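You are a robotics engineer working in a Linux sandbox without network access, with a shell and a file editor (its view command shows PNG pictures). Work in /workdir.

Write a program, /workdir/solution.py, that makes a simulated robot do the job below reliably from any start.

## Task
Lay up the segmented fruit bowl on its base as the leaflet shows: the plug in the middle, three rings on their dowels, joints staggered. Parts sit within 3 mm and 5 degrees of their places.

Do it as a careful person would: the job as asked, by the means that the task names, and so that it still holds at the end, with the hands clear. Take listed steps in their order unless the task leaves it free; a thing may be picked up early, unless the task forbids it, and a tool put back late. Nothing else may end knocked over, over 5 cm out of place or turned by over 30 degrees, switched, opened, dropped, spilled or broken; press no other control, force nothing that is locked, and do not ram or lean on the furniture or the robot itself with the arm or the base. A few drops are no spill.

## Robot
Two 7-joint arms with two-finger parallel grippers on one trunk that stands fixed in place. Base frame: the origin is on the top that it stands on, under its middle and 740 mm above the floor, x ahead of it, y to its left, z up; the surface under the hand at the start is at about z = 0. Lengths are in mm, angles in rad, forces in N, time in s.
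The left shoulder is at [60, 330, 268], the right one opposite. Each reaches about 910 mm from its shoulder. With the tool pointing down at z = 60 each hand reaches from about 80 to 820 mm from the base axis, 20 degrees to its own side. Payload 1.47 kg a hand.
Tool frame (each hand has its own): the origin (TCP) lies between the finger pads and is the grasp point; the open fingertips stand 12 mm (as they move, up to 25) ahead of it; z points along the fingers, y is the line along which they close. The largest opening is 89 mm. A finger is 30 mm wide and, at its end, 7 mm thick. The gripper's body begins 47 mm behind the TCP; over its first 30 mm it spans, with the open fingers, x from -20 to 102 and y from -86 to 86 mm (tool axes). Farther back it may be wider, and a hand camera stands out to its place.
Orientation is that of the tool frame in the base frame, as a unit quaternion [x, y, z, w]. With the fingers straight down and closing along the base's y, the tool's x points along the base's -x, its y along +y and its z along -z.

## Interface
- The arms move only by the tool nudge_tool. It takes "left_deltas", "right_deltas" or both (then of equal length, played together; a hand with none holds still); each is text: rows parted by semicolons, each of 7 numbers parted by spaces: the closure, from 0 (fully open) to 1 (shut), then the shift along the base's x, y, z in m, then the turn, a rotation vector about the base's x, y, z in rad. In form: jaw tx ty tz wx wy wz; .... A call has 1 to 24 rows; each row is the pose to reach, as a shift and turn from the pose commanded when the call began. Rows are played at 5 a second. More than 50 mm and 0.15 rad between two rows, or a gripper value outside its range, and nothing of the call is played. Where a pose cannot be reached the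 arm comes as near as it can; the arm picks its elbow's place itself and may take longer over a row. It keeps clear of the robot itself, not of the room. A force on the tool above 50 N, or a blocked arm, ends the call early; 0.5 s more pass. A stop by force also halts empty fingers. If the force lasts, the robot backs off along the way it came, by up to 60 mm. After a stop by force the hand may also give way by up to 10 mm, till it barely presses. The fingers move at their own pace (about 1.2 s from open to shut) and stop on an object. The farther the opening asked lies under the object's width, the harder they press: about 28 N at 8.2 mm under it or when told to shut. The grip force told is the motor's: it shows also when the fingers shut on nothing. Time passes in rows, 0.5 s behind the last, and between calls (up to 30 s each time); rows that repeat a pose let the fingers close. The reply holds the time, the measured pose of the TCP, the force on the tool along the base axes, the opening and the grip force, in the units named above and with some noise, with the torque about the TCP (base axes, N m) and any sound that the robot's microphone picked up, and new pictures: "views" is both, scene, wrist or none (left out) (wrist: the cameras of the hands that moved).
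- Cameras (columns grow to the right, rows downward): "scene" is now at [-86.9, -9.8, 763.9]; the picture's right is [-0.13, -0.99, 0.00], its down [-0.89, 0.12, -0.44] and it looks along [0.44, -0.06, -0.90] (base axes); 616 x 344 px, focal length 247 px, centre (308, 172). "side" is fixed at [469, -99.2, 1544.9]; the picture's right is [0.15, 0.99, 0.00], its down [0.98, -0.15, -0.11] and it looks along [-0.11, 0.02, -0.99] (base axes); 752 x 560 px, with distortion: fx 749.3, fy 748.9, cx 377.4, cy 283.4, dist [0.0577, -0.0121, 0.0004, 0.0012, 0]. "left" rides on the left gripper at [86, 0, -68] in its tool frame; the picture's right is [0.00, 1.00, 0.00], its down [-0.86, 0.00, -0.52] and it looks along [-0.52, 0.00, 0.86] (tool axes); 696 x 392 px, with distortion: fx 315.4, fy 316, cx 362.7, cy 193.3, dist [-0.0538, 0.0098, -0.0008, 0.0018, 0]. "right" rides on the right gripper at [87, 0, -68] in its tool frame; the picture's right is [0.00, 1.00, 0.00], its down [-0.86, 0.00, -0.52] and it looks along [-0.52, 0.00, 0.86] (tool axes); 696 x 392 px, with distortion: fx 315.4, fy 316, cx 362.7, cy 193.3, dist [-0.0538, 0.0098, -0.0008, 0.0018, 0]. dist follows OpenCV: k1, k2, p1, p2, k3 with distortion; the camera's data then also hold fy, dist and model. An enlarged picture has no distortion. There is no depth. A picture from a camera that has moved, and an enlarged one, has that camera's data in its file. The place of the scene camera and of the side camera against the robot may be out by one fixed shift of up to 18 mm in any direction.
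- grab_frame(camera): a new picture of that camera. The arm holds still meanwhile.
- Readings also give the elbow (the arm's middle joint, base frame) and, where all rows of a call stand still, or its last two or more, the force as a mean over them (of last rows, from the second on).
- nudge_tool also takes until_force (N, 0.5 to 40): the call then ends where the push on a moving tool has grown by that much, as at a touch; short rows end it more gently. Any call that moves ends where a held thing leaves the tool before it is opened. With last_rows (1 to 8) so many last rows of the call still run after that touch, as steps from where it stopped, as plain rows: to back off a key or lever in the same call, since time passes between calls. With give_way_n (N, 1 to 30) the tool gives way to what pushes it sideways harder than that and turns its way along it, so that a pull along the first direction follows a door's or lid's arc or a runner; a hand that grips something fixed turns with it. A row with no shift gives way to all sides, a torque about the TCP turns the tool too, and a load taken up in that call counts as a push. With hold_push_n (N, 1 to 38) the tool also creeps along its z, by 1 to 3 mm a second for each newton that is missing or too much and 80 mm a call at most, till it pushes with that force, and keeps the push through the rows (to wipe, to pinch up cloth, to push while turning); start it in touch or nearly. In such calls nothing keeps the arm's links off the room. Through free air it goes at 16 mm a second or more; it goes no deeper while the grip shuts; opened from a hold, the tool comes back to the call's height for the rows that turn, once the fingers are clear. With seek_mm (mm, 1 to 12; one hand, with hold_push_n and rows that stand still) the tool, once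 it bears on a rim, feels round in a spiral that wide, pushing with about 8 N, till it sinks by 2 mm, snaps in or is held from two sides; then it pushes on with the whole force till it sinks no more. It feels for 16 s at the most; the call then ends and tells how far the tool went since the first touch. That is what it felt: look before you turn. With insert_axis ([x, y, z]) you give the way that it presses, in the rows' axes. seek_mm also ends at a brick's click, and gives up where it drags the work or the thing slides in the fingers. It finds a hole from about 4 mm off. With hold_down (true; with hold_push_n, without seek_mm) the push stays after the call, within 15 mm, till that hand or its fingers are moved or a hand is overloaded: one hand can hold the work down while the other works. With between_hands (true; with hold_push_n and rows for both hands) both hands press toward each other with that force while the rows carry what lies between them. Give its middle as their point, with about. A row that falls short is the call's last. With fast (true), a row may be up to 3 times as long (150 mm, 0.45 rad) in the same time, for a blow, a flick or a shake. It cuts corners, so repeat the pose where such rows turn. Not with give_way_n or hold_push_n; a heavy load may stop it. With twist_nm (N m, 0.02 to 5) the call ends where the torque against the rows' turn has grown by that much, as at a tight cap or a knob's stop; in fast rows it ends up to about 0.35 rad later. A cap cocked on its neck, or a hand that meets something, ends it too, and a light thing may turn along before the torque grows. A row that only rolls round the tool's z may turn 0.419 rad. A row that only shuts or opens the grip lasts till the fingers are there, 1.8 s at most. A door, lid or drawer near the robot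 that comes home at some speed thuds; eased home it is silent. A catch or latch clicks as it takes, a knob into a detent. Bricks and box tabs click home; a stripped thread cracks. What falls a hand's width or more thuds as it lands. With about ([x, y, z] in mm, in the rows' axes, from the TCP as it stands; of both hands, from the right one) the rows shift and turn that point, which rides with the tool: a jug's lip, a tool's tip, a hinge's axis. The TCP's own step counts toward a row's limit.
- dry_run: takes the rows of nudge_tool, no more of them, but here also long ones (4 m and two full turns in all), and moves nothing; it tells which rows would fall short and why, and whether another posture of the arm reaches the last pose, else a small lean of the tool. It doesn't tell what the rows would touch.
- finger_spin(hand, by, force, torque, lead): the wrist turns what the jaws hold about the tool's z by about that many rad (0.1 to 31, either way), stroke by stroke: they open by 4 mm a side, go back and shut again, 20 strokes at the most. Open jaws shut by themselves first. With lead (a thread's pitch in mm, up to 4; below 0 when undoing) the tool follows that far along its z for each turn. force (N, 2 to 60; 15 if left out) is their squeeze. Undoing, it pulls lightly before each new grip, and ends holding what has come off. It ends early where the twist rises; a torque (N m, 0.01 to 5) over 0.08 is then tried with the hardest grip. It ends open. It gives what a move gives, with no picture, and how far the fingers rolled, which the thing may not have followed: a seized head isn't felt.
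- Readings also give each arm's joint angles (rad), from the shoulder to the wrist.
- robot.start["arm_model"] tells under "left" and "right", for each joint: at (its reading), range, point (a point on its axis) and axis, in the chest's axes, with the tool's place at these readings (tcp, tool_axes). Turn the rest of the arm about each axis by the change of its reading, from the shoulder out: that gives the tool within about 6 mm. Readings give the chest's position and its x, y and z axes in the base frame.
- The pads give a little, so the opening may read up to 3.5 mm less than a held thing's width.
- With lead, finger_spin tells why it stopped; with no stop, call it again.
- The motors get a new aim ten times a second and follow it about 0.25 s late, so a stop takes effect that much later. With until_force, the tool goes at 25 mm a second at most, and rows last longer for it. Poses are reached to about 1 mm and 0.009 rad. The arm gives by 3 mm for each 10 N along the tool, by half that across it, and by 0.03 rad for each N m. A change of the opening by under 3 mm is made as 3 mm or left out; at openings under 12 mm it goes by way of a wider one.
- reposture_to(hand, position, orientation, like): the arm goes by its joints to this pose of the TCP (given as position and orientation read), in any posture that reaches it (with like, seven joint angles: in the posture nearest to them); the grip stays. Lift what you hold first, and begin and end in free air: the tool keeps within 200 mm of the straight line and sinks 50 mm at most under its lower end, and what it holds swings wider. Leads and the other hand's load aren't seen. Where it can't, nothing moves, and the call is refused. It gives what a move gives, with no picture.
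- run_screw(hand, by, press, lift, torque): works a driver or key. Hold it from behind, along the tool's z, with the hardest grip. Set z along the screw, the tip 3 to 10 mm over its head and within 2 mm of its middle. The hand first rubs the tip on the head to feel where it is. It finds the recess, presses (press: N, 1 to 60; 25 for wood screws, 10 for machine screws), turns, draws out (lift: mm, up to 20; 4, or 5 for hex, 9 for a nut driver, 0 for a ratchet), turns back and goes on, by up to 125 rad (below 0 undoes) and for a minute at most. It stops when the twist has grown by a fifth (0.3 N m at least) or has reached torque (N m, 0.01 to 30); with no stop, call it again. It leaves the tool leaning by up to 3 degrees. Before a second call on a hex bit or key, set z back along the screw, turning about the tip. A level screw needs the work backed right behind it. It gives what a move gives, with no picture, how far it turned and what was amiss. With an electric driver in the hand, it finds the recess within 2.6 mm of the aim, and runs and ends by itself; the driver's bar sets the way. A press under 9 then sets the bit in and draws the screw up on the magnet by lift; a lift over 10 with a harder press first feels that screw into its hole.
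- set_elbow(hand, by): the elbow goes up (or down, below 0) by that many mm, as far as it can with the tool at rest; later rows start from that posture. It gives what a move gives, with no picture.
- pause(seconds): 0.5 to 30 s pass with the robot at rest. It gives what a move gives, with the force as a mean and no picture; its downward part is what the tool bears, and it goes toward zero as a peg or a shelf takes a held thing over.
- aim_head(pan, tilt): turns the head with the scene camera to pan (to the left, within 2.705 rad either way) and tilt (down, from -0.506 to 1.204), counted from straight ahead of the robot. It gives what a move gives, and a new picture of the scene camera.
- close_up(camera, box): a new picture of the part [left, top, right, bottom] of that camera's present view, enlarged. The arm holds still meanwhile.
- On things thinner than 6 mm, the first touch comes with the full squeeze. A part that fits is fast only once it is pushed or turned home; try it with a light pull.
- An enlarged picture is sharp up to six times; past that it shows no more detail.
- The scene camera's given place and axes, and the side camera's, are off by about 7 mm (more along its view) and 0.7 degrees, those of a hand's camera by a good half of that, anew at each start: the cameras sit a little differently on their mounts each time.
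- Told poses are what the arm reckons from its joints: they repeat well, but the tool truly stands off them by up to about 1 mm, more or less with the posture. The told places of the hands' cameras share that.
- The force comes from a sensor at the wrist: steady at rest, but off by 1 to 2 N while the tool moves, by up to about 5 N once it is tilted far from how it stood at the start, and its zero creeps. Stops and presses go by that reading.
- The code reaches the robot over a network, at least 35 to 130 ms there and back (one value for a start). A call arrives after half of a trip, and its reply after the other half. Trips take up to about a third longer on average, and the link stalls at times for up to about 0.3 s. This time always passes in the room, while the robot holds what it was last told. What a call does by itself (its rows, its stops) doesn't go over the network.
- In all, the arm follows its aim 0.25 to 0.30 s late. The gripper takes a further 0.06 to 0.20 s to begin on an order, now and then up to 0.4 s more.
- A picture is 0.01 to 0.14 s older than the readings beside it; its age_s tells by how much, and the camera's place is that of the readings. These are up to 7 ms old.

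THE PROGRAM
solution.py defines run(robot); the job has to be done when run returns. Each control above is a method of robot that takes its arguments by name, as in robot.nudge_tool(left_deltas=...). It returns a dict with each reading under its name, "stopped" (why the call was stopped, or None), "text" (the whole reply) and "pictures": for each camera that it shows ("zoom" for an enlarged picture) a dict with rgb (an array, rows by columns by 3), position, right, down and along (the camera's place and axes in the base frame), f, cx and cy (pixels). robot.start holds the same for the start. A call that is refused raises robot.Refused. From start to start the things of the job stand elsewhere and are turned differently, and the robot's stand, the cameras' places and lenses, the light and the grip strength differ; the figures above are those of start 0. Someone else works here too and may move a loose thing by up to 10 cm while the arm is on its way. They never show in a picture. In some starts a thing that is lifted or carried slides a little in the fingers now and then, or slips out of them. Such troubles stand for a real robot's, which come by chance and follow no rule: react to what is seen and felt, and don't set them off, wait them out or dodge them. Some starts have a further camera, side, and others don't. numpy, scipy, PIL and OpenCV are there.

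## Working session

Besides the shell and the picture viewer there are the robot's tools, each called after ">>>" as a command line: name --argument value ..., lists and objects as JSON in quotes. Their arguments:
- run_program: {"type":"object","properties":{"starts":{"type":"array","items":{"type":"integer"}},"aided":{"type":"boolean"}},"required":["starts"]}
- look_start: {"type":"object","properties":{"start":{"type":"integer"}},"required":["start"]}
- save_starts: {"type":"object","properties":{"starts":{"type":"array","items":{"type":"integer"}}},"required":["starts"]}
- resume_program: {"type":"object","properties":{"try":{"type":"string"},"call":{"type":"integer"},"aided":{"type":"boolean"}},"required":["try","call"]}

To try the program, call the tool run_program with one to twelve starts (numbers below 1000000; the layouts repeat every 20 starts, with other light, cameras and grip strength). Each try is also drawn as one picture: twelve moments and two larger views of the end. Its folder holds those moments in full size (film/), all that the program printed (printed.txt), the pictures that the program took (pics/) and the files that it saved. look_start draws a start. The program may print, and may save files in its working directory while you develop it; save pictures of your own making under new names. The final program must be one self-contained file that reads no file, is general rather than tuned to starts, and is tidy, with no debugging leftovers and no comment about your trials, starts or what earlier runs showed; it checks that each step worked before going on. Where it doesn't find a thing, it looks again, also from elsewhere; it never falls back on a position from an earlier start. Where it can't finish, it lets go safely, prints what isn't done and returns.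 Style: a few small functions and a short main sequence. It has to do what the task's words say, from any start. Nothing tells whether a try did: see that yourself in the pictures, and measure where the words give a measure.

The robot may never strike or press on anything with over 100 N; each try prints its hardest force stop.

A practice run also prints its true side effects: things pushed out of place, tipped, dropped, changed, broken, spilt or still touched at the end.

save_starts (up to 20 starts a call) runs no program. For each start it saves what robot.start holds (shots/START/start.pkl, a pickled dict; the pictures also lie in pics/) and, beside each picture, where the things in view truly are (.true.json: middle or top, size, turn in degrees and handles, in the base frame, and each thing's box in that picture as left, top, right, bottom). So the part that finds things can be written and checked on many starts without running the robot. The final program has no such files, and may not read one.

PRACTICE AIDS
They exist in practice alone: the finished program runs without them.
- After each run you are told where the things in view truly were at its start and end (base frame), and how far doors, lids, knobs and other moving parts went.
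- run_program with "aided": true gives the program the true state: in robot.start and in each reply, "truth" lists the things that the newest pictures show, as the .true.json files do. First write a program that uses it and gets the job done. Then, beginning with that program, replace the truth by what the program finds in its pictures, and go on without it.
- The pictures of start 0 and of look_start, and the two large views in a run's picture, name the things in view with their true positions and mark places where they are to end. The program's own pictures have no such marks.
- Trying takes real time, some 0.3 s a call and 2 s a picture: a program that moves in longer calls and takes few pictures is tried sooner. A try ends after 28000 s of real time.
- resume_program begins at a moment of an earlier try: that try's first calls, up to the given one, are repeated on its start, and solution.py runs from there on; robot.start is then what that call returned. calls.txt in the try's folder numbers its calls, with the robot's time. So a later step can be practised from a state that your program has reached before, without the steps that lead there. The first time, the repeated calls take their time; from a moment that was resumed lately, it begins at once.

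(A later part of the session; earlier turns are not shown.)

```bash
cd /workdir; cat work/p2_vision.py; cat work/build.sh
```

```text
# ---------------------------------------------------------------- seeing

CELL = 3.0
PLAN_X, PLAN_Y = np.arange(-120, 900, CELL), np.arange(-1000, 1000, CELL)
# log(red / green) and log(green / blue) of each material, less those of the mat
TINTS = np.array([(0, 0), (0.39, 0.27), (0.40, 0.04), (0.66, 0.36), (0.15, -0.14)])
# how far a fit may move a thing along and about its own x, y and z
LYING = (10, 10, 0.01, 0.01, 0.01, 10)
STANDING = (10, 10, 0.01, 0.01, 0.01, 0.01)
FREE = (10, 10, 10, 5, 5, 10)
HELD = (0.5, 0.2, 0.3, 0.1, 0.3, 0.3)
SLIPPED = (6, 1, 6, 0.3, 6, 3)
STEADY = (2, 2, 0.5, 0.15, 0.15, 1)
Fit = namedtuple("Fit", "pose support count")


class View:
    """A picture with its camera; trim corrects where the camera was told to be."""

    def __init__(self, picture, trim=np.eye(4), fingers=None):
        self.picture, self.fingers = picture, [fingers] if fingers else []
        self.rgb = cv2.GaussianBlur(picture["rgb"].astype(np.float32), (0, 0), 0.7)
        self.told = pose(*picture["position"])
        axes = np.array([picture["right"], picture["down"], picture["along"]]).T
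        self.told[:3, :3] = Rotation.from_matrix(axes).as_matrix()
        self.pose = self.told @ trim
        self.eye = self.pose[:3, 3]

    def project(self, points):
        """Pixel coordinates; far outside the picture for what the lens cannot see."""
        picture = self.picture
        k1, k2, p1, p2, _ = picture.get("dist", np.zeros(5))
        x, y, z = np.moveaxis((points - self.eye) @ self.pose[:3, :3], -1, 0)
        x, y = x / np.maximum(z, 1e-3), y / np.maximum(z, 1e-3)
        square = np.minimum(x * x + y * y, 3)
        gain = 1 + k1 * square + k2 * square ** 2
        column = (x * gain + 2 * p1 * x * y + p2 * (square + 2 * x * x)) * picture["f"]
        row = (y * gain + p1 * (square + 2 * y * y) + 2 * p2 * x * y) * picture.get("fy", picture["f"])
        pixels = np.stack([column + picture["cx"] - 0.5, row + picture["cy"] - 0.5], -1)
        return np.where(square[..., None] < 3, pixels, -1000.0)

    def sample(self, pixels):
        return cv2.remap(self.rgb, pixels.astype(np.float32), None, cv2.INTER_LINEAR,
                         borderMode=cv2.BORDER_REPLICATE)

    def shows(self, points, blockers):
        """Which points lie in the picture with nothing in front of them."""
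        pixels = self.project(points)
        seen = ((pixels > 3) & (pixels < np.array(self.rgb.shape[1::-1]) - 4)).all(-1)
        rays = (self.eye - points) / norm(self.eye - points, axis=1, keepdims=True)
        for blocker in blockers + self.fingers:
            nearest = ((blocker.middle - points[seen]) * rays[seen]).sum(1, keepdims=True)
            lengths = np.maximum(nearest - 80, 0) + np.r_[2:12:2, 12:40:3.5, 40:150:6]
            gaps = blocker.distance(points[seen, None] + lengths[..., None] * rays[seen, None])
            seen[seen] = (gaps > np.minimum(0.15 * lengths - 0.4, 1.5)).all(1)
        return seen

    def materials(self):
        """Each pixel's material, told by its tint against the mat, the least red thing in view."""
        logs = np.log(cv2.GaussianBlur(self.rgb, (0, 0), 0.8) + 2)
        tint, light = logs[..., :2] - logs[..., 1:], logs[..., 1]
        usable = (light > 3.2) & (light < 5.3)
        mat = usable & (tint[..., 0] <= np.percentile(tint[usable, 0], 6) + 0.06)
        misses = norm((tint - np.median(tint[mat], 0))[:, :, None] - TINTS, axis=-1)
        light = light - np.median(light[mat])
        labels = misses.argmin(-1).astype(np.uint8)
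        labels[(misses.min(-1) > 0.2) | (light < -1.7) | ((labels == PAPER) & (light < 0.1))] = UNKNOWN
        return labels

    def material(self, points):
        pixels = self.project(points).astype(np.float32).reshape(-1, points.shape[-2], 2)
        labels = cv2.remap(self.materials, pixels, None, cv2.INTER_NEAREST, borderValue=UNKNOWN)
        return labels.reshape(points.shape[:-1])

    def shares(self, part, blockers):
        """The shares of a part's top that show as its wood, and as mat."""
        face = part.layer()
        labels = np.where(self.shows(face, blockers), self.material(face), UNKNOWN)
        return np.mean(labels == part.wood), np.mean(labels == MAT)

    def cast(self, points, height):
        """Where the rays through these points meet a level plane."""
        rays = points - self.eye
        return (self.eye + rays * ((height - self.eye[2]) / np.minimum(rays[..., 2:], -20)))[..., :2]

    def plan(self, height, blockers=()):
        """The materials on a level plane, as a grid over PLAN_X and PLAN_Y."""
        points = np.stack(np.broadcast_arrays(PLAN_X[:, None], PLAN_Y, height), -1)
        labels = self.material(points)
        labels[norm(points[..., :2] - self.eye[:2], axis=-1) > 1.9 * (self.eye[2] - height)] = UNKNOWN
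        for blocker in blockers:
            cells = ((self.cast(blocker.hull(), height)[:, ::-1] - (PLAN_Y[0], PLAN_X[0])) / CELL).astype(np.int32)
            cv2.fillConvexPoly(labels, cv2.convexHull(cells), UNKNOWN)
        return labels

    def match(self, points, tangents, reach):
        """For each model edge point: the picture's edge across it within reach mm, if any."""
        start = self.project(points)
        along = self.project(points + 0.1 * tangents) - start
        along /= norm(along, axis=1, keepdims=True) + 1e-9
        across = along[:, ::-1] * (-1, 1)
        span = max(2.5, reach * self.picture["f"] / np.median(norm(points - self.eye, axis=1)))
        steps = np.arange(-round(2 * span) - 1, round(2 * span) + 2) / 2
        grid = start[:, None] + steps[:, None] * across[:, None]
        colours = np.mean([self.sample(grid + shift * along[:, None]) for shift in (-1.2, 0, 1.2)], 0)
        slope = 2 * norm(np.gradient(colours, axis=1), axis=2) / np.sqrt(colours.mean(2) + 10)
        before, here, after = slope[:, :-2], slope[:, 1:-1], slope[:, 2:]
        peaks = np.where((here >= before) & (here >= after) & (here > 0.3), here, 0)
        best = np.arange(len(start)), (np.sqrt(peaks) * np.exp(-(steps[1:-1] / span) ** 2)).argmax(1)
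        bend = np.minimum(before[best] - 2 * here[best] + after[best], -1e-6)
        shift = steps[1:-1][best[1]] + 0.5 * np.clip((before[best] - after[best]) / (2 * bend), -1, 1)
        return start + shift[:, None] * across, across, peaks[best] > 0, span


def fit(view, things, freedom, blockers=(), reaches=(8, 6, 4, 2.5, 1.5, 1), frame=None):
    """Move things, as one body, till their edges lie on the picture's. Gives the first one's pose."""
    frame = things[0].pose @ pose(*things[0].pivot) if frame is None else frame
    points, tangents = map(np.vstack, zip(*(thing.edges(view.eye) for thing in things)))
    seen = view.shows(points, [*(thing for thing in things if thing.name != "plug"), *blockers])
    if seen.sum() < 25:
        return Fit(things[0].pose, 0.0, 0)
    points, tangents = moved(inv(frame), points[seen]), tangents[seen]
    state, prior = np.zeros(6), np.diag(2.0 / np.square(freedom))

    def placed(vector):
        return moved(frame @ twist(vector), points)

    for reach in reaches:
        targets, across, found, span = view.match(placed(state), tangents, reach)
        for _ in range(3):
            miss, *nudged = [((view.project(placed(state + step)) - targets) * across).sum(1)
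                             for step in np.vstack([np.zeros(6), 0.01 * np.eye(6)])]
            slopes = (np.array(nudged) - miss) / 0.01
            weighted = slopes * found / (1 + (4 * miss / span) ** 2)
            state -= np.linalg.solve(weighted @ slopes.T + prior, weighted @ miss + prior @ state)
    support = np.mean(found & (abs(miss) < 0.9))
    return Fit(frame @ twist(state) @ inv(frame) @ things[0].pose, support, len(points))


def plan_offsets(points, yaws):
    """Offsets into a flattened plan of these points, turned by each of the yaws."""
    cells = np.round([moved(pose(yaw=yaw), points)[:, :2] / CELL for yaw in yaws]).astype(int)
    return cells[..., 0] * len(PLAN_Y) + cells[..., 1]


def plan_means(values, cells, offsets):
    return np.array([values.take(cells[:, None] + row, mode="clip").mean(1) for row in offsets]).T


def plan_point(cell):
    return PLAN_X[cell // len(PLAN_Y)], PLAN_Y[cell % len(PLAN_Y)]


@functools.cache
def stencil(name):
    """Yaws, and for each the plan offsets of a thing's body and of a band round it."""
    thing = Thing(name, np.eye(4))
    steps = np.arange(-126, 127, {"plug": 3, "base": 12}.get(name, 7))
    points = lattice(steps, steps, (0,))
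    gap = thing.distance(points + [thing.pivot[0], 0, thing.kind.height - 9.9])
    yaws = np.arange(0, 360, 6) if thing.kind.inner else np.zeros(1)
    return yaws, plan_offsets(points[gap < -1], yaws), plan_offsets(points[(gap > 9) & (gap < 18)], yaws)


def spot(labels, name):
    """Rough poses at which such a thing, lying flat on the mat, would explain a plan."""
    wood, mat = labels == KINDS[name].wood, labels == MAT
    near = ndimage.maximum_filter(ndimage.minimum_filter(wood, 3), 11)
    near &= ndimage.maximum_filter(mat, 61 if name == "base" else 25)
    if KINDS[name].inner:
        near[::2] = near[:, ::2] = False
    cells = np.flatnonzero(near)
    yaws, body, band = stencil(name)
    evidence = wood.astype(np.float32) - mat
    inside, around = plan_means(evidence, cells, body), -plan_means(evidence, cells, band)
    scores = np.where((inside > 0.4) & (around > 0.25), 0.6 * inside + 0.4 * around, 0)
    while scores.size and scores.max() > 0.45:
        cell, turn = np.unravel_index(scores.argmax(), scores.shape)
        where = pose(*plan_point(cells[cell]), 0, yaws[turn]) @ pose(-Thing(name, None).pivot[0])
        yield Thing(name, where)
        scores[norm(np.transpose(plan_point(cells)) - plan_point(cells[cell]), axis=1) < 45] = 0


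def find_base(view, freedom=LYING):
    """The bare base in this view, or None."""
    for base in spot(view.plan(KINDS["base"].height - 7), "base"):
        dowels = np.array(base.dowels) + [0, 0, DOWEL_HEIGHT / 2]
        for freedom_now in (STANDING, freedom):
            turns = [base.pose @ pose(yaw=yaw) for yaw in range(-45, 45, 2)]
            shade = view.sample(view.project(np.array([moved(turn, dowels) for turn in turns]))).sum((1, 2))
            base.pose = turns[shade.argmin()]
            base.pose, support, count = fit(view, [base], freedom_now)
        if support > 0.55 and count > 120:
            return base
    return None


def slid(part, angle):
    """A copy of the part, slid along its own arc."""
    return Thing(part.name, part.pose @ pose(yaw=angle))


def refit(view, part, blockers, reaches):
    """Correct a loose part's pose by the view. Gives the share of its edges that are seen there."""
    if not part.flat:
        twins = [part, Thing(part.name, part.pose @ OVERTURN)] if part.dowels else [part]
        part.pose = max((fit(view, [twin], FREE, blockers, reaches) for twin in twins),
                        key=lambda seen: seen.count * (seen.support - 0.5)).pose
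        lowest, ray = part.hull()[:, 2].min(), part.middle - view.eye
        if lowest < 5:
            part.pose = shifted(part.pose, -lowest * ray / ray[2])
    freedom = STANDING if part.flat and not part.kind.inner else LYING
    part.pose, support, _ = fit(view, [part], freedom, blockers, reaches, pose(*part.middle))
    return support


def borne_out(view, guesses, blockers):
    """Those guesses that fit the view, up to the first that fits well; each with how far to trust it."""
    for part in guesses:
        if view.shares(part, blockers)[1] > 0.3:
            continue
        refit(view, part, blockers, (8, 6, 4))
        support = refit(view, part, blockers, (3, 2, 1.5, 1))
        wood, mat = view.shares(part, blockers)
        part.trust = support + wood - 3 * mat - norm(part.middle - view.eye) / 500 - (0 if part.flat else 0.15)
        if support > (0.6 if part.flat else 0.72) and wood > 0.45 and mat < 0.06:
            yield part
            if support > 0.85:
                return


def distinct(guesses):
    """Of guesses that overlap, the most trusted."""
    parts = []
    for part in sorted(guesses, key=lambda part: -part.trust):
        if not any(part.overlaps(other) for other in parts):
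            parts.append(part)
    return parts


def find_parts(view, blockers, known):
    """The parts that lie flat on the mat in this view, or still lie as they were known to."""
    labels = view.plan(10, blockers)
    groups = [[Thing(part.name, part.pose)] for part in known]
    groups += [[slid(rough, angle) for angle in ((0, -5, 5) if rough.kind.inner else (0,))]
               for name in ORDER for rough in spot(labels, name)]
    return distinct(part for group in groups for part in borne_out(view, group, blockers))


@functools.cache
def tumbles(name):
    """Poses over the origin in which a fallen part may rest, either face up: leaning or on its side."""
    poses, pitches = [], (3, 90) if name == "plug" else (3, -20, 20, 43, 90, -90)
    for yaw, slope, pitch in itertools.product(range(0, 360, 15), (0, -15, 15), pitches):
        part = Thing(name, pose(yaw=yaw, roll=slope) @ pose(pitch=pitch))
        poses.append(shifted(part.pose, -np.r_[part.middle[:2], part.hull()[:, 2].min()]))
    return np.array(poses)


def covering(view, name, evidence, middle):
    """Parts resting about this middle, in each pose of a fallen one, that cover the most evidence in a plan."""
    shape = Thing(name, np.eye(4))
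    solid = lattice(*[np.arange(-78, 79, 2.6)] * 2, np.arange(1, 25, 2.6)) + shape.pivot * (1, 1, 0)
    solid, centre = solid[shape.distance(solid) < 0], view.cast(middle, 15)
    window = cv2.getRectSubPix(evidence, (100, 100), ((centre - (PLAN_X[0], PLAN_Y[0])) / CELL)[::-1])
    found = []
    for tumble in tumbles(name):
        where, stamp = shifted(tumble, middle - (0, 0, 15)), np.zeros((72, 72), np.float32)
        stamp[tuple(np.int32(np.clip((view.cast(moved(where, solid), 15) - centre) / CELL + 36, 0, 71)).T)] = 1
        _, score, _, cell = cv2.minMaxLoc(cv2.matchTemplate(window, stamp, cv2.TM_CCORR))
        place = view.cast(np.r_[centre + CELL * (np.array(cell[::-1]) - 14), 15], middle[2])
        found.append((score, shifted(where, np.r_[place - middle[:2], 0])))
    return [Thing(name, where) for _, where in sorted(found, key=lambda guess: -guess[0])[:8]]


def find_tumbled(view, name, blockers):
    """Parts of this kind that lie any other way, or on something, from patches of wood that nothing explains."""
    labels = view.plan(15, [blocker for blocker in blockers if blocker.wood in (KINDS[name].wood, PAPER)])
    wood, found = labels == KINDS[name].wood, []
    patches, count = ndimage.label(ndimage.binary_opening(wood, iterations=2))
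    for index, height in itertools.product(range(1, count + 1), (15, 35, 70, 95)):
        patch = np.transpose(plan_point(np.flatnonzero(patches == index)))
        middle = np.r_[view.cast(np.r_[patch.mean(0), 15], height), height]
        borne = height == 15 or clearance(middle[None] - (0, 0, 15), blockers) < 45
        if borne and (900 if KINDS[name].inner else 450) < len(patch) * CELL ** 2 < 14000:
            found += borne_out(view, covering(view, name, np.float32(wood) - (labels == MAT), middle), blockers)
    return distinct(part for part in found if rests(part, blockers))


def rests(part, things):
    """Whether the part lies on the mat or on one of the things, and in none of them."""
    inside = clearance(part.layer(10), things) < 0
    return not inside and (part.hull()[:, 2].min() < 5 or clearance(part.hull(), things) < 8)


def find_on_bowl(view, name, bowl):
    """Segments that have fallen on the bowl, which is of the same woods, from their two holes."""
    kind, top = KINDS[name], bowl[-1].middle[2] + 30
    if not kind.holes or norm(view.eye - bowl[0].middle) > 460 or not view.shows(bowl[0].middle[None], []).all():
        return []
    points = (lattice(*[np.arange(-150, 150, 1.5)] * 2, (0,)) + np.r_[bowl[0].pose[:2, 3], top]).reshape(200, 200, 3)
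    light = np.log(view.sample(view.project(points)).mean(2) + 10)
    darkness = ndimage.gaussian_filter(ndimage.black_tophat(light, 11), 1.5)
    holes = points[(darkness == ndimage.maximum_filter(darkness, 7)) & (darkness > 0.3)]
    guesses, mouths = [], Thing(name, None).mouths
    for one, other in itertools.permutations(holes, 2):
        if abs(norm(other - one) / norm(mouths[1] - mouths[0]) - 1) < 0.1:
            where = pose(*(one + other) / 2, bearing(other - one) - 90) @ pose(-mouths[0, 0], 0, -kind.height)
            guesses.append(Thing(name, where @ pose(pitch=0.9)))
    guesses.sort(key=lambda guess: np.log(view.sample(view.project(guess.layer())[None]).mean(2) + 10).std())
    return [part for part in borne_out(view, guesses[:10], bowl) if rests(part, bowl)]


def find_leaflet(view, base):
    """The leaflet behind the base, by the paper inside its rim and the mat outside; or None."""
    slope = np.array([LEAFLET_RUN, 0, LEAFLET_HEIGHT]) / np.hypot(LEAFLET_RUN, LEAFLET_HEIGHT)
    front = lattice((0,), np.linspace(-195, 195, 20), (0,))

    def sides(inset):
        return [rise * slope + (0, side * (LEAFLET_WIDTH / 2 - inset), 0)
                for rise in range(10, 110, 10) for side in (-1, 1)]

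    rims = np.vstack([front + 5 * slope, sides(5)]), np.vstack([front - (5, 0, 0), sides(-5)])
    places = base.pose[:3, 3] + lattice(range(120, 250, 5), range(-240, 240, 5), (0,))
    best, found = 0.9, None
    for yaw in np.arange(-12, 12.1, 1.5):
        inside, outside = (view.material(places[:, None] + moved(pose(yaw=yaw), rim)) for rim in rims)
        scores = ((inside == PAPER) * 1.0 - (inside == MAT) + (outside == MAT) - (outside == PAPER)).mean(1)
        if scores.max() > best:
            best, found = scores.max(), Leaflet(pose(*places[scores.argmax()], yaw), LEAFLET_WIDTH + 8)
    return found


def reconcile(sightings):
    """From views of the base, each with its pose as seen there: the camera's trim, the base, and the error."""
    marks = np.vstack([polar(KINDS["base"].outer, np.arange(0, 360, 30), KINDS["base"].height),
                       np.array(sightings[0][1].dowels) + (0, 0, DOWEL_HEIGHT)])
    first = numbers(sightings[0][1].pose)[[0, 1, 3]]
    seen = []
    for view, base in sightings:
        quarters = round((first[2] - numbers(base.pose)[3]) / 90)
        seen.append((view, view.project(moved(base.pose @ pose(yaw=90 * quarters), marks))))

    def misses(state):
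        where = pose(*state[6:8], 0, state[8])
        return np.concatenate([
            (view.project(moved(view.pose @ inv(view.told @ twist(state)) @ where, marks)) - pixels).ravel()
            for view, pixels in seen] + [state[:6] * (0.1, 0.1, 0.1, 1, 1, 1)])

    solved = least_squares(misses, np.r_[np.zeros(6), first], loss="cauchy")
    return twist(solved.x), pose(*solved.x[6:8], 0, solved.x[8]), np.percentile(abs(solved.fun), 90)


def calibrate(sightings):
    """The same, after each view has been fitted anew from what all of them say."""
    trim, where, _ = reconcile(sightings)
    for view, base in sightings:
        base.pose = view.pose @ inv(view.told @ trim) @ where
        base.pose = fit(view, [base], FREE, (), (2, 1.5, 1)).pose
    return reconcile(sightings)


def fit_held(view, part, pads, blockers):
    """Fit a part that is held between the pads, where it may have slid or tipped."""
    best = fit(view, [part], HELD, blockers, (1.2, 1, 0.8), pads)
    for down, along, tip in itertools.product((0, 5), (0, -5, 5), (0, -8, 8)):
        if best.support > 0.72:
            break
        guess = Thing(part.name, pads @ pose(along, 0, -down, 0, tip) @ inv(pads) @ part.pose)
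        guess.pose = fit(view, [guess], SLIPPED, blockers, (5, 4, 2.5), pads).pose
        other = fit(view, [guess], SLIPPED, blockers, (1.5, 1, 0.8), pads)
        if other.support > best.support + 0.05:
            best = other
    return best
#!/bin/bash
cd /workdir
cat work/p1_shapes.py work/p2_vision.py work/p3_motion.py work/p4_task.py > solution.py
if [ "$1" != final ]; then cat work/p5_debug.py >> solution.py; fi
if [ "$1" = quiet ]; then echo "VERBOSE = False" >> solution.py; fi
python3 -c "import ast;ast.parse(open('solution.py').read())" && wc -l solution.py
```

```bash
cd /workdir; cat work/p5_debug.py; ls -la runs/036_start76; cat runs/036_start76/printed.txt | cut -c1-200 | uniq -c | head -40
```

```text
# ---- development hooks (not part of the final program)
import time as _time, pickle as _pickle
np.set_printoptions(precision=1, suppress=True, linewidth=200)
_S = dict(n=0, t=0, views=[], t0=_time.time())
def _log(*a): print('[%4.0f|%4.0f]' % (_S['t'], _time.time() - _S['t0']), *a)
_read = Arm.read
def read(self, reply):
    _S['t'] = reply['time_s']; _S['f'] = np.array(reply[self.side + '_ft_force'])
    _S['text'] = reply['text']
    try:
        ok = _read(self, reply); shop = _S.get('shop')
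        if getattr(shop, 'leaflet', None) and shop.leaflet.width < 500:
            pts = self.links(self.joints)
            for nm, o in (('room', Room(shop.base, [])), ('leaf', shop.leaflet)):
                g = min(o.distance(pts).min() - LINK_RADIUS, o.distance(moved(self.pose, hand_hull(40))).min())
                if g < _S.get('gap', (99,))[0]: _S['gap'] = (round(g), nm, self.side, _S['t'])
    except Setback: _log('   LOST', numbers(self.pose), self.opening, 'after %.1f s' % (_S['t'] - _S.get('lift', [0])[0]), _S.get('lift')); raise
    if reply['stopped'] and 'as much as was asked' not in reply['stopped']: _log('   stop', self.side, str(reply['stopped']).replace('the force on the tool changed by as much as was asked','touch').split(';')[0][:110], numbers(self.pose), _S['f'])
    elif 'fell short' in reply['text'] or 'fall short' in reply['text']: _log('   short', reply['text'][:200])
    if 'heard' in reply['text'] or 'sound' in reply['text'].lower():
        _log('   sound', [l for l in reply['text'].split('\n') if 'heard' in l or 'sound' in l.lower()][:1])
    return ok
Arm.read = read
_look = Arm.look
def look(self):
    v = _look(self); _S['n'] += 1; v.n = _S['n']
    _S['views'].append(dict(n=v.n, picture={**v.picture, 'rgb': cv2.imencode('.png', v.picture['rgb'])[1]}, trim=self.trim, hand=self.pose, opening=self.opening, side=self.side,
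                            base=_S['shop'].base.pose, laid=[(p.name, p.pose) for p in _S['shop'].laid],
                            held=self.load and (self.load.name, inv(self.load.pose)), leaflet=_S['shop'].leaflet.pose))
    return v
Arm.look = look
_allows = Arm.allows
def allows(self, goal, any_posture=False):
    ok = _allows(self, goal, any_posture)
    if any_posture: _S['veto'] = _S.get('veto', 0) + (not ok)
    elif not ok: _log('   dry run refuses', self.side, numbers(goal))
    return ok
Arm.allows = allows
_reposture = Arm.reposture
def reposture(self, goal, joints):
    n = len(_S.get('moves', [])); j = self.joints; _reposture(self, goal, joints)
    if len(_S.get('moves', [])) > n: _log('   REFUSED', self.side, numbers(goal), (j * 10).round(), (joints * 10).round(), 'then off by %.0f' % norm(offset(self.pose, goal)))
    elif abs(joints - self.joints).max() > 0.4: _log('   joints differ', self.side, (joints * 10).round(), (self.joints * 10).round())
Arm.reposture = reposture
_seated = seated
def seated(shop, view, seat):
    r = _seated(shop, view, seat)
    if not r or _S['sup'] < 0.7: _log('   seated?', view.n, r, '%.2f' % _S['sup'])
    return r
_between = between_fingers
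def between_fingers(shop, arm, part):
    m = part.middle; r = _between(shop, arm, part)
    if not r or _S['sup'] < 0.65 or norm(part.middle - m) > 1.5: _log('   between', _S['n'], r, '%.2f' % _S['sup'], part.middle - m)
    return r
_take = take
def take(shop, arm, *a):
    _take(shop, arm, *a); _S['lift'] = (_S['t'], arm.pose[:3, 3])
_init = Shop.__init__
def init(self, robot): _S['shop'] = self; _init(self, robot)
Shop.__init__ = init
_note = Shop.note
def note(self, view, thorough=False):
    was = self.missing(); _note(self, view, thorough)
    odd = [(p.name, p.middle.round(), round(np.degrees(np.arccos(min(1, p.pose[2, 2]))))) for p in self.loose if not p.flat]
    if self.laid and (was != self.missing() or len(odd) != _S.get('odd', 0)): _log(' note', getattr(view, 'n', ''), len(self.loose), 'missing', self.missing(), odd)
    _S['odd'] = len(odd)
Shop.note = note
_calibrate = calibrate
def calibrate(s):
    r = _calibrate(s); _log('calib', len(s), offset(np.eye(4), r[0]).round(2).tolist(), numbers(r[1])[[0, 1, 3]], 'err %.2f' % r[2]); return r
_bearings = get_bearings
def get_bearings(shop):
    _bearings(shop); search(shop); _log('bearings: views', _S['n'], 'leaflet', numbers(shop.leaflet.pose)[[0, 1, 3]], 'missing', shop.missing(),
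                          ' '.join(f'{p.name[0]}{p.middle[:2].round().astype(int).tolist()}' for p in shop.loose) if VERBOSE else len(shop.loose))
_choose = choose
def choose(shop, parts, places, square):
    t = _time.time(); r = _choose(shop, parts, places, square)
    if r:
        a, g, _ = r
        _S['n_lay'] = _S.get('n_lay', 0) + 1
        _log('LAY' if square else 'FETCH', g.part.name, g.part.middle[:2].round(), a.side, 'phi %.0f lean %.0f w %.0f open %d pull %.0f cost %.1f roll %.0f veto %d' % (
            bearing(g.grip.pose[:3, 3]), np.degrees(np.arccos(np.clip(g.grip.pose[2, 2], -1, 1))), g.grip.width, g.opening, norm(g.pull), g.cost, numbers(g.grip.pose)[5], _S.pop('veto', 0)), '%.1fs' % (_time.time() - t))
    else: _log('no choice', [(p.name, p.middle[:2].round()) for p in parts], square, '%.1fs' % (_time.time() - t))
    return r
_fit = fit
def fit(view, things, freedom, *a, **k):
    r = _fit(view, things, freedom, *a, **k); _S['sup'] = r.support
    if VERBOSE and freedom is STEADY and r.support < 0.65:
        f = things[0].pose @ pose(*things[0].pivot)
        _log('   fit', getattr(view, 'n', ''), things[0].name, numbers(inv(f) @ r.pose @ pose(*things[0].pivot)), '%.2f' % r.support, r.count)
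    return r
_fit_held = fit_held
def fit_held(view, part, pads, blockers):
    r = _fit_held(view, part, pads, blockers); d = numbers(inv(pads) @ r.pose @ inv(part.pose) @ pads)
    if abs(d).max() > 2.5 or r.support < 0.68: _log('   held', view.n, part.name, d, '%.2f' % r.support, r.count)
    return r
_follow = Arm.follow
def follow(self, poses, **k):
    j, p = self.joints, self.pose
    r = _follow(self, poses, **k)
    _S.setdefault('moves', []).append((self.side, j, p, poses, self.joints, self.pose, r))
    if not r and not k: _log('   joints', (j * 10).round(), (self.joints * 10).round(), 'elbow', self.chain(self.joints)[1][3])
    return r
Arm.follow = follow
_insert = insert
def insert(shop, arm, seat):
    r = _insert(shop, arm, seat)
    m = pose(*seat.pivot)
    if r is None or r > 1.2: _log('  insert', r and round(r, 1), seat.middle.round(), numbers(inv(seat.pose @ m) @ arm.pose @ inv(arm.load.pose) @ m), _S['f'], 'w', arm.opening)
    return r
_press_home = press_home
def press_home(arm, seat):
    r = _press_home(arm, seat); _log('  pressed %.1f' % r); return r
_release = Arm.release
def release(self, *a):
    if self.load and 3 < self.held().pose[2, 3] < 35: _log('   released at', self.held().pose[2, 3].round(1))
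    _release(self, *a)
Arm.release = release
_meeting = meeting_courses
def meeting_courses(shop, giver, taker):
    t = _time.time(); r = _meeting(shop, giver, taker)
    _log('MEET', giver.side, numbers(r[1][-1][0]), 'grip', numbers(r[0].pose), '%.1fs' % (_time.time() - t)); return r
_run = run
def run(robot):
    try: _run(robot)
    finally:
        _log('end: laid', len(_S['shop'].laid), 'pictures', _S['n'], [l for l in _S['text'].split('\n') if 'hardest' in l])
        print(' ' * 2600 * PAD)
        _log('end: laid', len(_S['shop'].laid), 'picks', _S.get('n_lay'), 'gap', *_S.get('gap', ()))
        if SAVE: _pickle.dump(_S['views'], open('views.pkl', 'wb')); _pickle.dump((robot.start, _S['moves']), open('moves.pkl', 'wb'))
VERBOSE, SAVE, PAD = True, True, 1
total 1564
drwxr-xr-x   2 agent agent    4096 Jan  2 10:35 .
drwxr-xr-x 109 agent agent    4096 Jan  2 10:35 ..
-rw-r--r--   1 agent agent   16801 Jan  1  1970 calls.txt
-rw-r--r--   1 agent agent 1490474 Jan  1  1970 film.png
-rw-r--r--   1 agent agent     871 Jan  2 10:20 printed.txt
-rw-r--r--   1 agent agent   76780 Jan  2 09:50 solution.py
      2 a medium part slipped out of the right hand
     20 a medium part was not handed over
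      1 Not done: a medium part could not be laid. Parts still to be laid: 0 plug, 0 small, 1 medium, 4 large.
```

```bash
cd /workdir; work/build.sh; sed -n 340,385p runs/036_start76/calls.txt; cat work/rep.py | head -40; cat work/ov.py; cat work/h.py | head -60
```

```text
1686 solution.py
340 551.2 s grab_frame
341 553.5 s nudge_tool
342 554.6 s nudge_tool
343 554.7 s grab_frame
344 557.9 s reposture_to
345 559.8 s dry_run
346 561.5 s nudge_tool
347 563.6 s reposture_to
348 565.7 s reposture_to
349 566.8 s nudge_tool
350 568.0 s nudge_tool
351 568.9 s nudge_tool
352 569.0 s grab_frame
353 569.7 s dry_run
354 570.5 s nudge_tool
355 573.8 s nudge_tool
356 574.0 s grab_frame
357 576.0 s nudge_tool
358 577.5 s nudge_tool
359 579.0 s nudge_tool
360 580.0 s nudge_tool
361 581.3 s nudge_tool
362 583.3 s reposture_to
363 585.4 s reposture_to
364 587.4 s reposture_to
365 589.2 s reposture_to
366 589.4 s grab_frame
367 592.5 s reposture_to
368 594.4 s reposture_to
369 597.2 s reposture_to
370 597.3 s grab_frame
371 603.2 s reposture_to
372 605.1 s reposture_to
373 605.2 s grab_frame
374 610.3 s reposture_to
375 610.4 s grab_frame
376 613.4 s reposture_to
377 615.9 s reposture_to
378 617.5 s reposture_to
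379 618.8 s reposture_to
380 618.9 s grab_frame
381 623.4 s reposture_to
382 623.5 s grab_frame
383 630.9 s reposture_to
384 632.9 s reposture_to
385 633.0 s grab_frame
# summary of runs: python3 rep.py 017 [maxlines]
import glob,sys,re
for d in sorted(glob.glob(f'/workdir/runs/{sys.argv[1]}*')):
    L=[l.rstrip() for l in open(d+'/printed.txt') if l.strip()]
    out=[]
    for l in L:
        if re.search(r'LAY.*cost [0-4]\.|calib 4.*err 0|no choice.*True|end: laid \d+ pictures|bearings.*missing \[\]|seated\? \d+ True|fit \d+ plug',l):continue
        m=re.search(r'pressed (-?[\d.]+)',l)
        if m and -1.5<float(m[1])<1.2:continue
        if re.search(r'insert \d',l):continue
        l=re.sub(r'\|\s*\d+\]',']',l);l=re.sub(r' +',' ',l)
        if not out or out[-1]!=l:out.append(l[:170])
    n=int(sys.argv[2]) if len(sys.argv)>2 else 14
    print('==',d.split('/')[-1]);print('\n'.join(out if len(out)<=n else out[:n-3]+['...']+out[-3:]))
# overlay: python3 work/ov.py rundir n1 n2 ...   (crop x2 about the grip)
exec(open('work/p1_shapes.py').read()+open('work/p2_vision.py').read());exec(open('work/common.py').read())
def load(run):return {d['n']:d for d in pickle.load(open(glob.glob(f'runs/{run}*/views.pkl')[0],'rb'))}
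def mk(d):
    if d['picture']['rgb'].ndim<3:d['picture']['rgb']=cv2.imdecode(d['picture']['rgb'],1)
    v=View(d['picture'],d['trim'],Fingers(d['hand'],d['opening']))
    bowl=[Thing('base',d['base'])]+[Thing(*x) for x in d['laid']]
    held=[Thing(d['held'][0],d['hand']@d['held'][1])] if d['held'] else []
    return v,bowl,held
def show(v,groups,box=(130,90,600,392),k=2):
    im=cv2.resize(v.picture['rgb'][box[1]:box[3],box[0]:box[2],::-1],None,fx=k,fy=k,interpolation=cv2.INTER_CUBIC)
    al=[t for g,_ in groups for t in g]
    for g,c in groups:
        for t in g:
            p,_=t.edges(v.eye);p=p[v.shows(p,al)]
            for q in ((v.project(p)-box[:2]+0.5)*k-0.5).round().astype(int):
                if 0<=q[0]<im.shape[1] and 0<=q[1]<im.shape[0]: im[q[1]:q[1]+2,q[0]:q[0]+2]=c
    return im
def grid(ims,cols=2):
    while len(ims)%cols:ims.append(0*ims[0])
    cv2.imwrite('work/a.png',np.vstack([np.hstack(ims[i:i+cols]) for i in range(0,len(ims),cols)]))
if __name__=='__main__':
    D=load(sys.argv[1]);ims=[]
    for n in sys.argv[2:]:
        v,bowl,held=mk(D[abs(int(n))]);ims.append(show(v,[(bowl,(255,80,0)),(held,(0,255,0))] if int(n)>0 else []))
    grid(ims)

import pickle as _pk
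np.set_printoptions(precision=1, suppress=True, linewidth=200)
def restore(robot, run, n):
    start,_=_pk.load(open(f'/workdir/runs/{run}/moves.pkl','rb'))
    robot.start.setdefault('arm_model',start['arm_model'])
    shop=Shop(robot);D=_pk.load(open(f'/workdir/runs/{run}/views.pkl','rb'));d=D[n-1]
    shop.base.pose=d['base'];shop.laid=[Thing(*x) for x in d['laid']];shop.leaflet=Leaflet(d['leaflet'],428)
    for arm in shop.arms:arm.trim=[e for e in D if e['side']==arm.side][-1]['trim'];arm.jaw=float(np.clip(1-arm.opening/FULL_OPENING,0,1))
    return shop,D
```

>>> run_program --starts '[76]'

```text
start 76: the program ran to its end; ended at 4723 s after 2378 calls; force stops 0; side effects: none; picture: runs/037_start76/film.png
truly, at the start (base frame, mm): yew plug middle [263.0, 241.0, 13.0], turned -164.0 degrees; small birch segment middle [141.0, 211.0, 16.0], turned 107.0 degrees; small birch segment middle [292.0, 467.0, 16.0], turned -1.0 degrees; small birch segment middle [280.0, -287.0, 16.0], turned -160.0 degrees; small birch segment middle [197.0, 41.0, 16.0], turned 47.0 degrees; medium walnut segment middle [172.0, 453.0, 16.0], turned -81.0 degrees; medium walnut segment middle [450.0, 245.0, 16.0], turned 0.0 degrees; medium walnut segment middle [385.0, -96.0, 16.0], turned 23.0 degrees; medium walnut segment middle [620.0, -225.0, 16.0], turned -179.0 degrees; large birch segment middle [360.0, 275.0, 10.0], turned -4.0 degrees; large birch segment middle [486.0, 551.0, 10.0], turned -108.0 degrees; large birch segment middle [291.0, -119.0, 10.0], turned 0.0 degrees; large birch segment middle [147.0, -130.0, 10.0], turned -175.0 degrees; bowl leaflet middle [623.0, 90.0, 133.0], turned -89.0 degrees
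truly, at the end (base frame, mm): yew plug middle [350.0, 107.0, 55.0], turned -125.0 degrees; small birch segment middle [350.0, 51.0, 68.0], turned -90.0 degrees; small birch segment middle [294.0, 107.0, 68.0], turned 180.0 degrees; small birch segment middle [406.0, 106.0, 68.0], turned 0.0 degrees; small birch segment middle [350.0, 163.0, 68.0], turned 90.0 degrees; medium walnut segment middle [399.0, 155.0, 88.0], turned 44.0 degrees; medium walnut segment middle [301.0, 156.0, 88.0], turned 135.0 degrees; medium walnut segment middle [302.0, 58.0, 88.0], turned -135.0 degrees; medium walnut segment middle [622.0, -140.0, 14.0], turned 57.0 degrees; large birch segment middle [360.0, 275.0, 10.0], turned -4.0 degrees; large birch segment middle [486.0, 551.0, 10.0], turned -108.0 degrees; large birch segment middle [291.0, -119.0, 10.0], turned 0.0 degrees; large birch segment middle [147.0, -130.0, 10.0], turned -175.0 degrees; rack leaflet middle [322.0, 841.0, 133.0], turned 180.0 degrees
                                                                                                                                                                                                                                                                                                                                                                                                                                                                                                                                                                                                                                                                                                                                                                                                                                                                                                                                                                                                                                                                                                                                                                                                                                                                                                                                                                                                                                       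                                                                                                                                                                                                                                                                                                                                                                                                                                                                                                                                                                                                                                                                                                                                                                                                                                                                                                                                                                                                                                                                                                  
[4723|4526] end: laid 8 picks 15 gap 12 room right 4062.5
```

```bash
cd /workdir; ls -la runs/037_start76; python3 work/rep.py 037 70 | cut -c1-190
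```

```text
total 252712
drwxr-xr-x   4 agent agent      4096 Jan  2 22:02 .
drwxr-xr-x 110 agent agent      4096 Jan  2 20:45 ..
-rw-r--r--   1 agent agent     59937 Jan  1  1970 calls.txt
drwxr-xr-x   2 agent agent      4096 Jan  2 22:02 film
-rw-r--r--   1 agent agent   1487268 Jan  1  1970 film.png
-rw-r--r--   1 agent agent   3909634 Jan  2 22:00 moves.pkl
drwxr-xr-x   2 agent agent     65536 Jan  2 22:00 pics
-rw-r--r--   1 agent agent      7861 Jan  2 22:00 printed.txt
-rw-r--r--   1 agent agent     84393 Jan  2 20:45 solution.py
-rw-r--r--   1 agent agent 253133297 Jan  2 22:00 views.pkl
== 037_start76
[ 148] LOST [200.6 45.2 52.2 -43.4 0. 0. ] 0.9 after 52.3 s (95.9, array([262.8, 240.6, 81.3]))
a small part slipped out of the right hand
[ 158] note 22 12 missing [] []
[ 194] fit 27 base [-0.4 -0.3 -0.5 0.1 0. 0.2] 0.64 301
[ 276] held 37 small [ 3.8 0.4 -8.6 2.8 0.2 0.1] 0.85 179
[ 290] FETCH small [139. 217.] left phi -23 lean 30 w 38 open 52 pull 0 cost 4.0 roll -0 veto 0 4.9s
a medium part is not where it was
[ 455] LOST [ 559. -161.9 212.6 151.5 -1.4 0. ] 13.3 after 8.1 s (446.8, array([ 611.6, -225.9, 72.9]))
a medium part slipped out of the right hand
[ 836] FETCH medium [348. -67.] right phi -0 lean 12 w 40 open 48 pull 0 cost 6.6 roll 12 veto 0 3.7s
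no medium part was found within reach
[3478] note 527 5 missing [] [('medium', array([125., 707., 19.]), 37)]
[3490] FETCH medium [125. 707.] left phi 24 lean 90 w 20 open 28 pull 0 cost 3.0 roll 90 veto 0 3.1s
a medium part is not where it was
[3509] note 529 4 missing ['medium'] []
no medium part was found within reach
[4560] note 700 5 missing [] [('medium', array([451., 672., 39.]), 147)]
[4570] FETCH medium [451. 672.] left phi 7 lean 90 w 20 open 34 pull 0 cost 3.8 roll 90 veto 0 2.6s
a medium part is not where it was
[4581] note 702 4 missing ['medium'] []
no medium part was found within reach
Not done: a medium part could not be laid. Parts still to be laid: 0 plug, 0 small, 1 medium, 4 large.
[4723] end: laid 8 picks 15 gap 12 room right 4062.5
```

View /workdir/runs/037_start76/film.png

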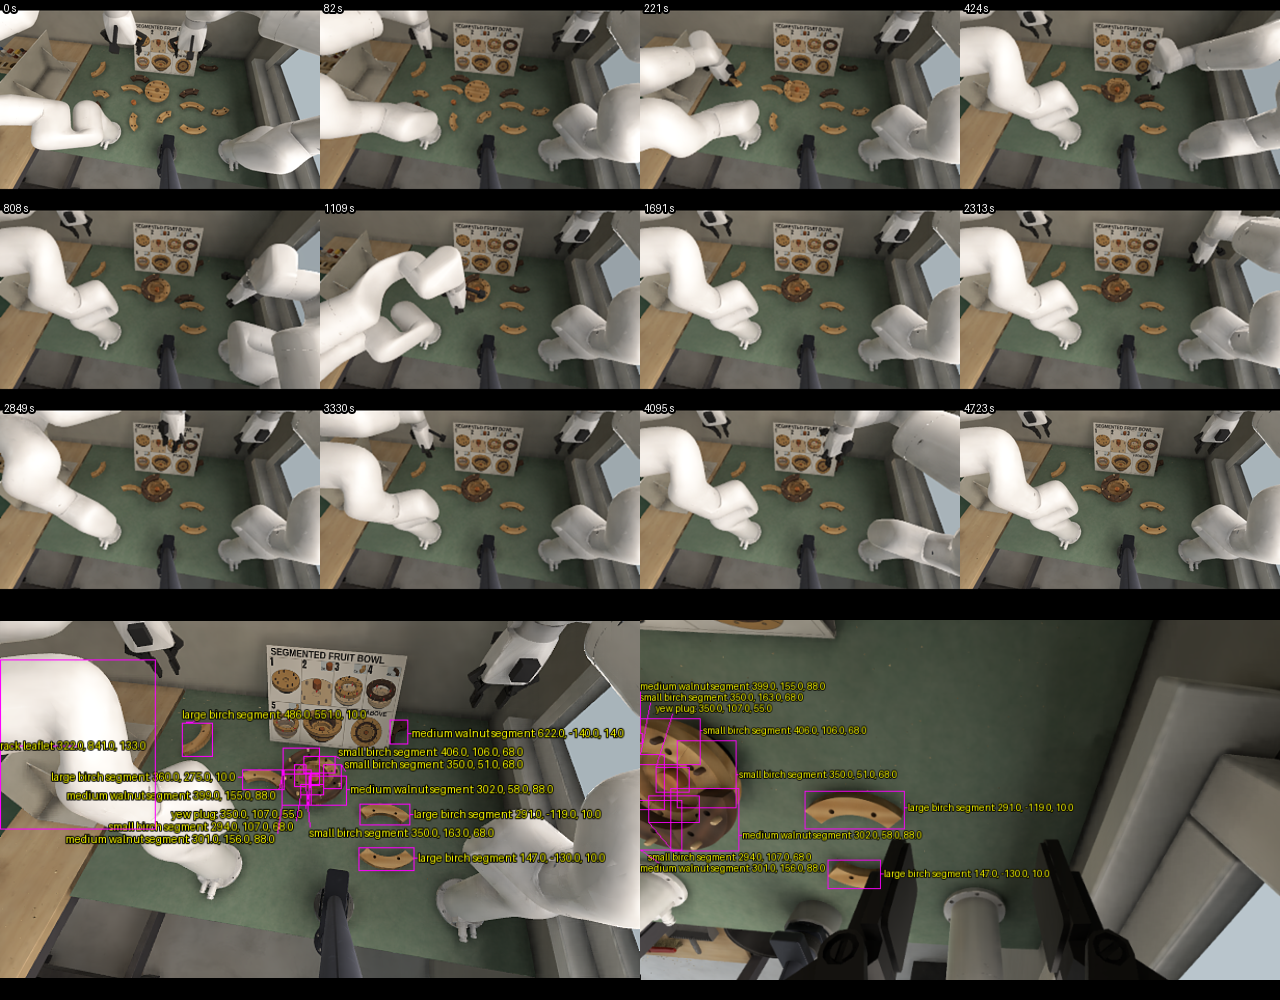

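```bash
cd /workdir; cat work/at.py; cat work/common.py | head -30; cat work/t_odd.py | head -60; grep -n "note\|LOST\|FETCH\|LAY" runs/037_start76/printed.txt | sed -n 1,40p | cut -c1-150
```

```text
# crops of the views that look at a place: python3 work/at.py RUN x y z from to [max]
exec(open('work/ov.py').read().split("if __name__")[0])
D=load(sys.argv[1]);P=np.array(sys.argv[2:5],float);ims=[];ns=[]
for n in range(int(sys.argv[5]),int(sys.argv[6])+1):
    v,bowl,held=mk(D[n])
    if v.shows(P[None],bowl+held)[0]:
        c=v.project(P);r=int(85*v.picture['f']/norm(P-v.eye))
        im=cv2.resize(cv2.getRectSubPix(v.picture['rgb'],(2*r,2*r),tuple(map(float,c))),(300,300),interpolation=cv2.INTER_CUBIC)[...,::-1].copy()
        cv2.putText(im,str(n),(5,20),0,0.7,(0,255,255),2);ims.append(im)
grid(ims[-int((sys.argv+[10])[7]):],5)
import pickle,json,time,sys,glob
BASES={s:(350,107) for s in range(20)}
BASES.update({0:(350,-93),3:(350,-93),1:(350,-193),17:(350,-193),4:(300,56.5),9:(350,7),12:(300,-142.6)})
def truth(s):
    th={}
    for f in glob.glob(f'/workdir/shots/{s}/pics/*.true.json'):
        for t in json.load(open(f))['things']: th[(t['name'],tuple(t['centre']))]=t
    out=[];leaf=None
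    for t in th.values():
        k=t['name'].split()[0];k={'yew':'plug'}.get(k,k)
        if k=='bowl':leaf=Leaflet(pose(*t['centre'][:2],0,t['yaw']+90)@pose(-92))
        if k not in KINDS:continue
        K=KINDS[k];out.append(Thing(k,pose(*t['centre'][:2],0,t['yaw'])@pose(-(K.outer+K.inner*.7071)/2 if K.inner else 0)))
    return out,leaf
COL={'plug':(0,120,255),'small':(80,200,255),'medium':(30,60,110),'large':(150,200,220),'base':(100,160,200)}
def px(p,k=0.34): 
    p=np.atleast_2d(p);return np.c_[(800-p[:,1])*k,(800-p[:,0])*k].astype(np.int32)
def outline(t):
    K=t.kind
    a=np.linspace(-45,45,12) if K.inner else np.linspace(0,360,30)
    o=np.vstack([polar(K.outer,a),polar(K.inner,a[::-1])]) if K.inner else polar(K.outer,a)
    return moved(t.pose,o)
def draw(things,leaf,title='',k=0.34):
    im=np.full((int(900*k),int(1600*k),3),(70,100,60),np.uint8)
    for t in things: cv2.fillPoly(im,[px(outline(t),k)],COL[t.name])
    if leaf is not None: cv2.fillConvexPoly(im,cv2.convexHull(px(leaf.hull(),k)),(230,230,230))
    for c,r in (((0,0),48),((60,330),63),((60,-330),63)): cv2.circle(im,tuple(map(int,px(np.array(c),k)[0])),int(r*k),(255,255,255),-1)
    for c in ((60,330),(60,-330)):
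        for r in (200,725):cv2.circle(im,tuple(map(int,px(np.array(c),k)[0])),int(r*k),(120,140,120),1)
    cv2.putText(im,title,(3,18),0,0.6,(255,255,255),1)
exec(open('work/ov.py').read().split("if __name__")[0])
np.set_printoptions(precision=0,suppress=True,linewidth=200)
D=load(sys.argv[1]);known=[]
for n in range(int(sys.argv[2]),int(sys.argv[3])):
    if D[n]['held']:continue
    v,bowl,_=mk(D[n]);B=bowl+[Leaflet(D[n]['leaflet'],428)];t=time.time()
    parts=find_parts(v,B,[]);t1=time.time()
    odd=distinct([p for name in sys.argv[4:] for p in find_tumbled(v,name,B+parts)])
    def seen(x):
        return v.shows(np.array([x+(0,0,28)],float),B)[0]
    vis=''.join(c for c,x in (('U',np.array([448,-104,0])),('S',np.array([141,-221,0]))) if seen(x))
    print(n,len(parts),vis,'%.1f %.1f'%(t1-t,time.time()-t1),' | '.join('%s %s up%s x%s t%.2f'%(p.name[0],p.middle,np.degrees(np.arccos(p.pose[2,2])).round(),np.degrees(np.arcsin(p.pose[2,0])).round(),p.trust) for p in odd))
4:[  76|  75] LAY plug [264. 241.] left phi 0 lean 0 w 30 open 44 pull 0 cost 0.0 roll 0 veto 0 1.2s
7:[ 131| 122] LAY small [202.  46.] right phi 0 lean 0 w 38 open 52 pull 0 cost 0.0 roll 0 veto 0 1.3s
8:[ 148| 136]    LOST [200.6  45.2  52.2 -43.4   0.    0. ] 0.9 after 52.3 s (95.9, array([262.8, 240.6,  81.3]))
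10:[ 158| 145]  note 22 12 missing [] []
11:[ 165| 151] LAY small [200.  45.] right phi 0 lean 0 w 38 open 52 pull 0 cost 0.0 roll 0 veto 0 1.7s
13:[ 202| 186] LAY small [299. 466.] left phi 0 lean 0 w 38 open 52 pull 0 cost 0.0 roll 0 veto 0 1.0s
14:[ 240| 221] LAY small [ 274. -291.] left phi 0 lean 0 w 38 open 52 pull 0 cost 0.0 roll 0 veto 0 1.3s
17:[ 290| 271] FETCH small [139. 217.] left phi -23 lean 30 w 38 open 52 pull 0 cost 4.0 roll -0 veto 0 4.9s
18:[ 333| 304] LAY small [360. 467.] left phi 0 lean 0 w 38 open 52 pull 0 cost 0.0 roll 0 veto 0 0.5s
21:[ 374| 342] LAY medium [458. 244.] left phi 0 lean 0 w 38 open 52 pull 0 cost 0.0 roll 0 veto 0 1.2s
22:[ 412| 379] LAY medium [394. -94.] right phi 0 lean 0 w 38 open 52 pull 0 cost 0.0 roll 0 veto 0 1.1s
24:[ 429| 392] LAY medium [ 611. -226.] right phi 0 lean 0 w 38 open 52 pull 0 cost 0.0 roll 0 veto 0 0.6s
25:[ 455| 412]    LOST [ 559.  -161.9  212.6  151.5   -1.4    0. ] 13.3 after 8.1 s (446.8, array([ 611.6, -225.9,   72.9]))
27:[ 623| 566] LAY medium [173. 444.] left phi 17 lean 15 w 38 open 52 pull 0 cost 2.5 roll 0 veto 0 0.7s
29:[ 836| 771] FETCH medium [348. -67.] right phi -0 lean 12 w 40 open 48 pull 0 cost 6.6 roll 12 veto 0 3.7s
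32:[1178|1090] LAY medium [ 419. -164.] right phi 0 lean 0 w 38 open 52 pull 0 cost 0.0 roll 0 veto 0 0.7s
63:[3478|3350]  note 527 5 missing [] [('medium', array([125., 707.,  19.]), 37)]
65:[3490|3359] FETCH medium [125. 707.] left phi 24 lean 90 w 20 open 28 pull 0 cost 3.0 roll 90 veto 0 3.1s
67:[3509|3372]  note 529 4 missing ['medium'] []
82:[4560|4375]  note 700 5 missing [] [('medium', array([451., 672.,  39.]), 147)]
84:[4570|4382] FETCH medium [451. 672.] left phi 7 lean 90 w 20 open 34 pull 0 cost 3.8 roll 90 veto 0 2.6s
86:[4581|4393]  note 702 4 missing ['medium'] []
```

```bash
cd /workdir; sed -n 24,36p runs/037_start76/printed.txt | cut -c1-160; python3 work/at.py 037 615 -145 15 45 135 20
```

```text
[ 429| 392] LAY medium [ 611. -226.] right phi 0 lean 0 w 38 open 52 pull 0 cost 0.0 roll 0 veto 0 0.6s
[ 455| 412]    LOST [ 559.  -161.9  212.6  151.5   -1.4    0. ] 13.3 after 8.1 s (446.8, array([ 611.6, -225.9,   72.9]))
a medium part slipped out of the right hand
[ 623| 566] LAY medium [173. 444.] left phi 17 lean 15 w 38 open 52 pull 0 cost 2.5 roll 0 veto 0 0.7s
[ 836| 767] no choice [('medium', array([348., -67.]))] True 0.1s
[ 836| 771] FETCH medium [348. -67.] right phi -0 lean 12 w 40 open 48 pull 0 cost 6.6 roll 12 veto 0 3.7s
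[1038| 952] no choice [] True 0.0s
no medium part was found within reach
[1178|1090] LAY medium [ 419. -164.] right phi 0 lean 0 w 38 open 52 pull 0 cost 0.0 roll 0 veto 0 0.7s
[1370|1281] no choice [] True 0.0s
no medium part was found within reach
[1519|1426] no choice [] True 0.0s
no medium part was found within reach
```

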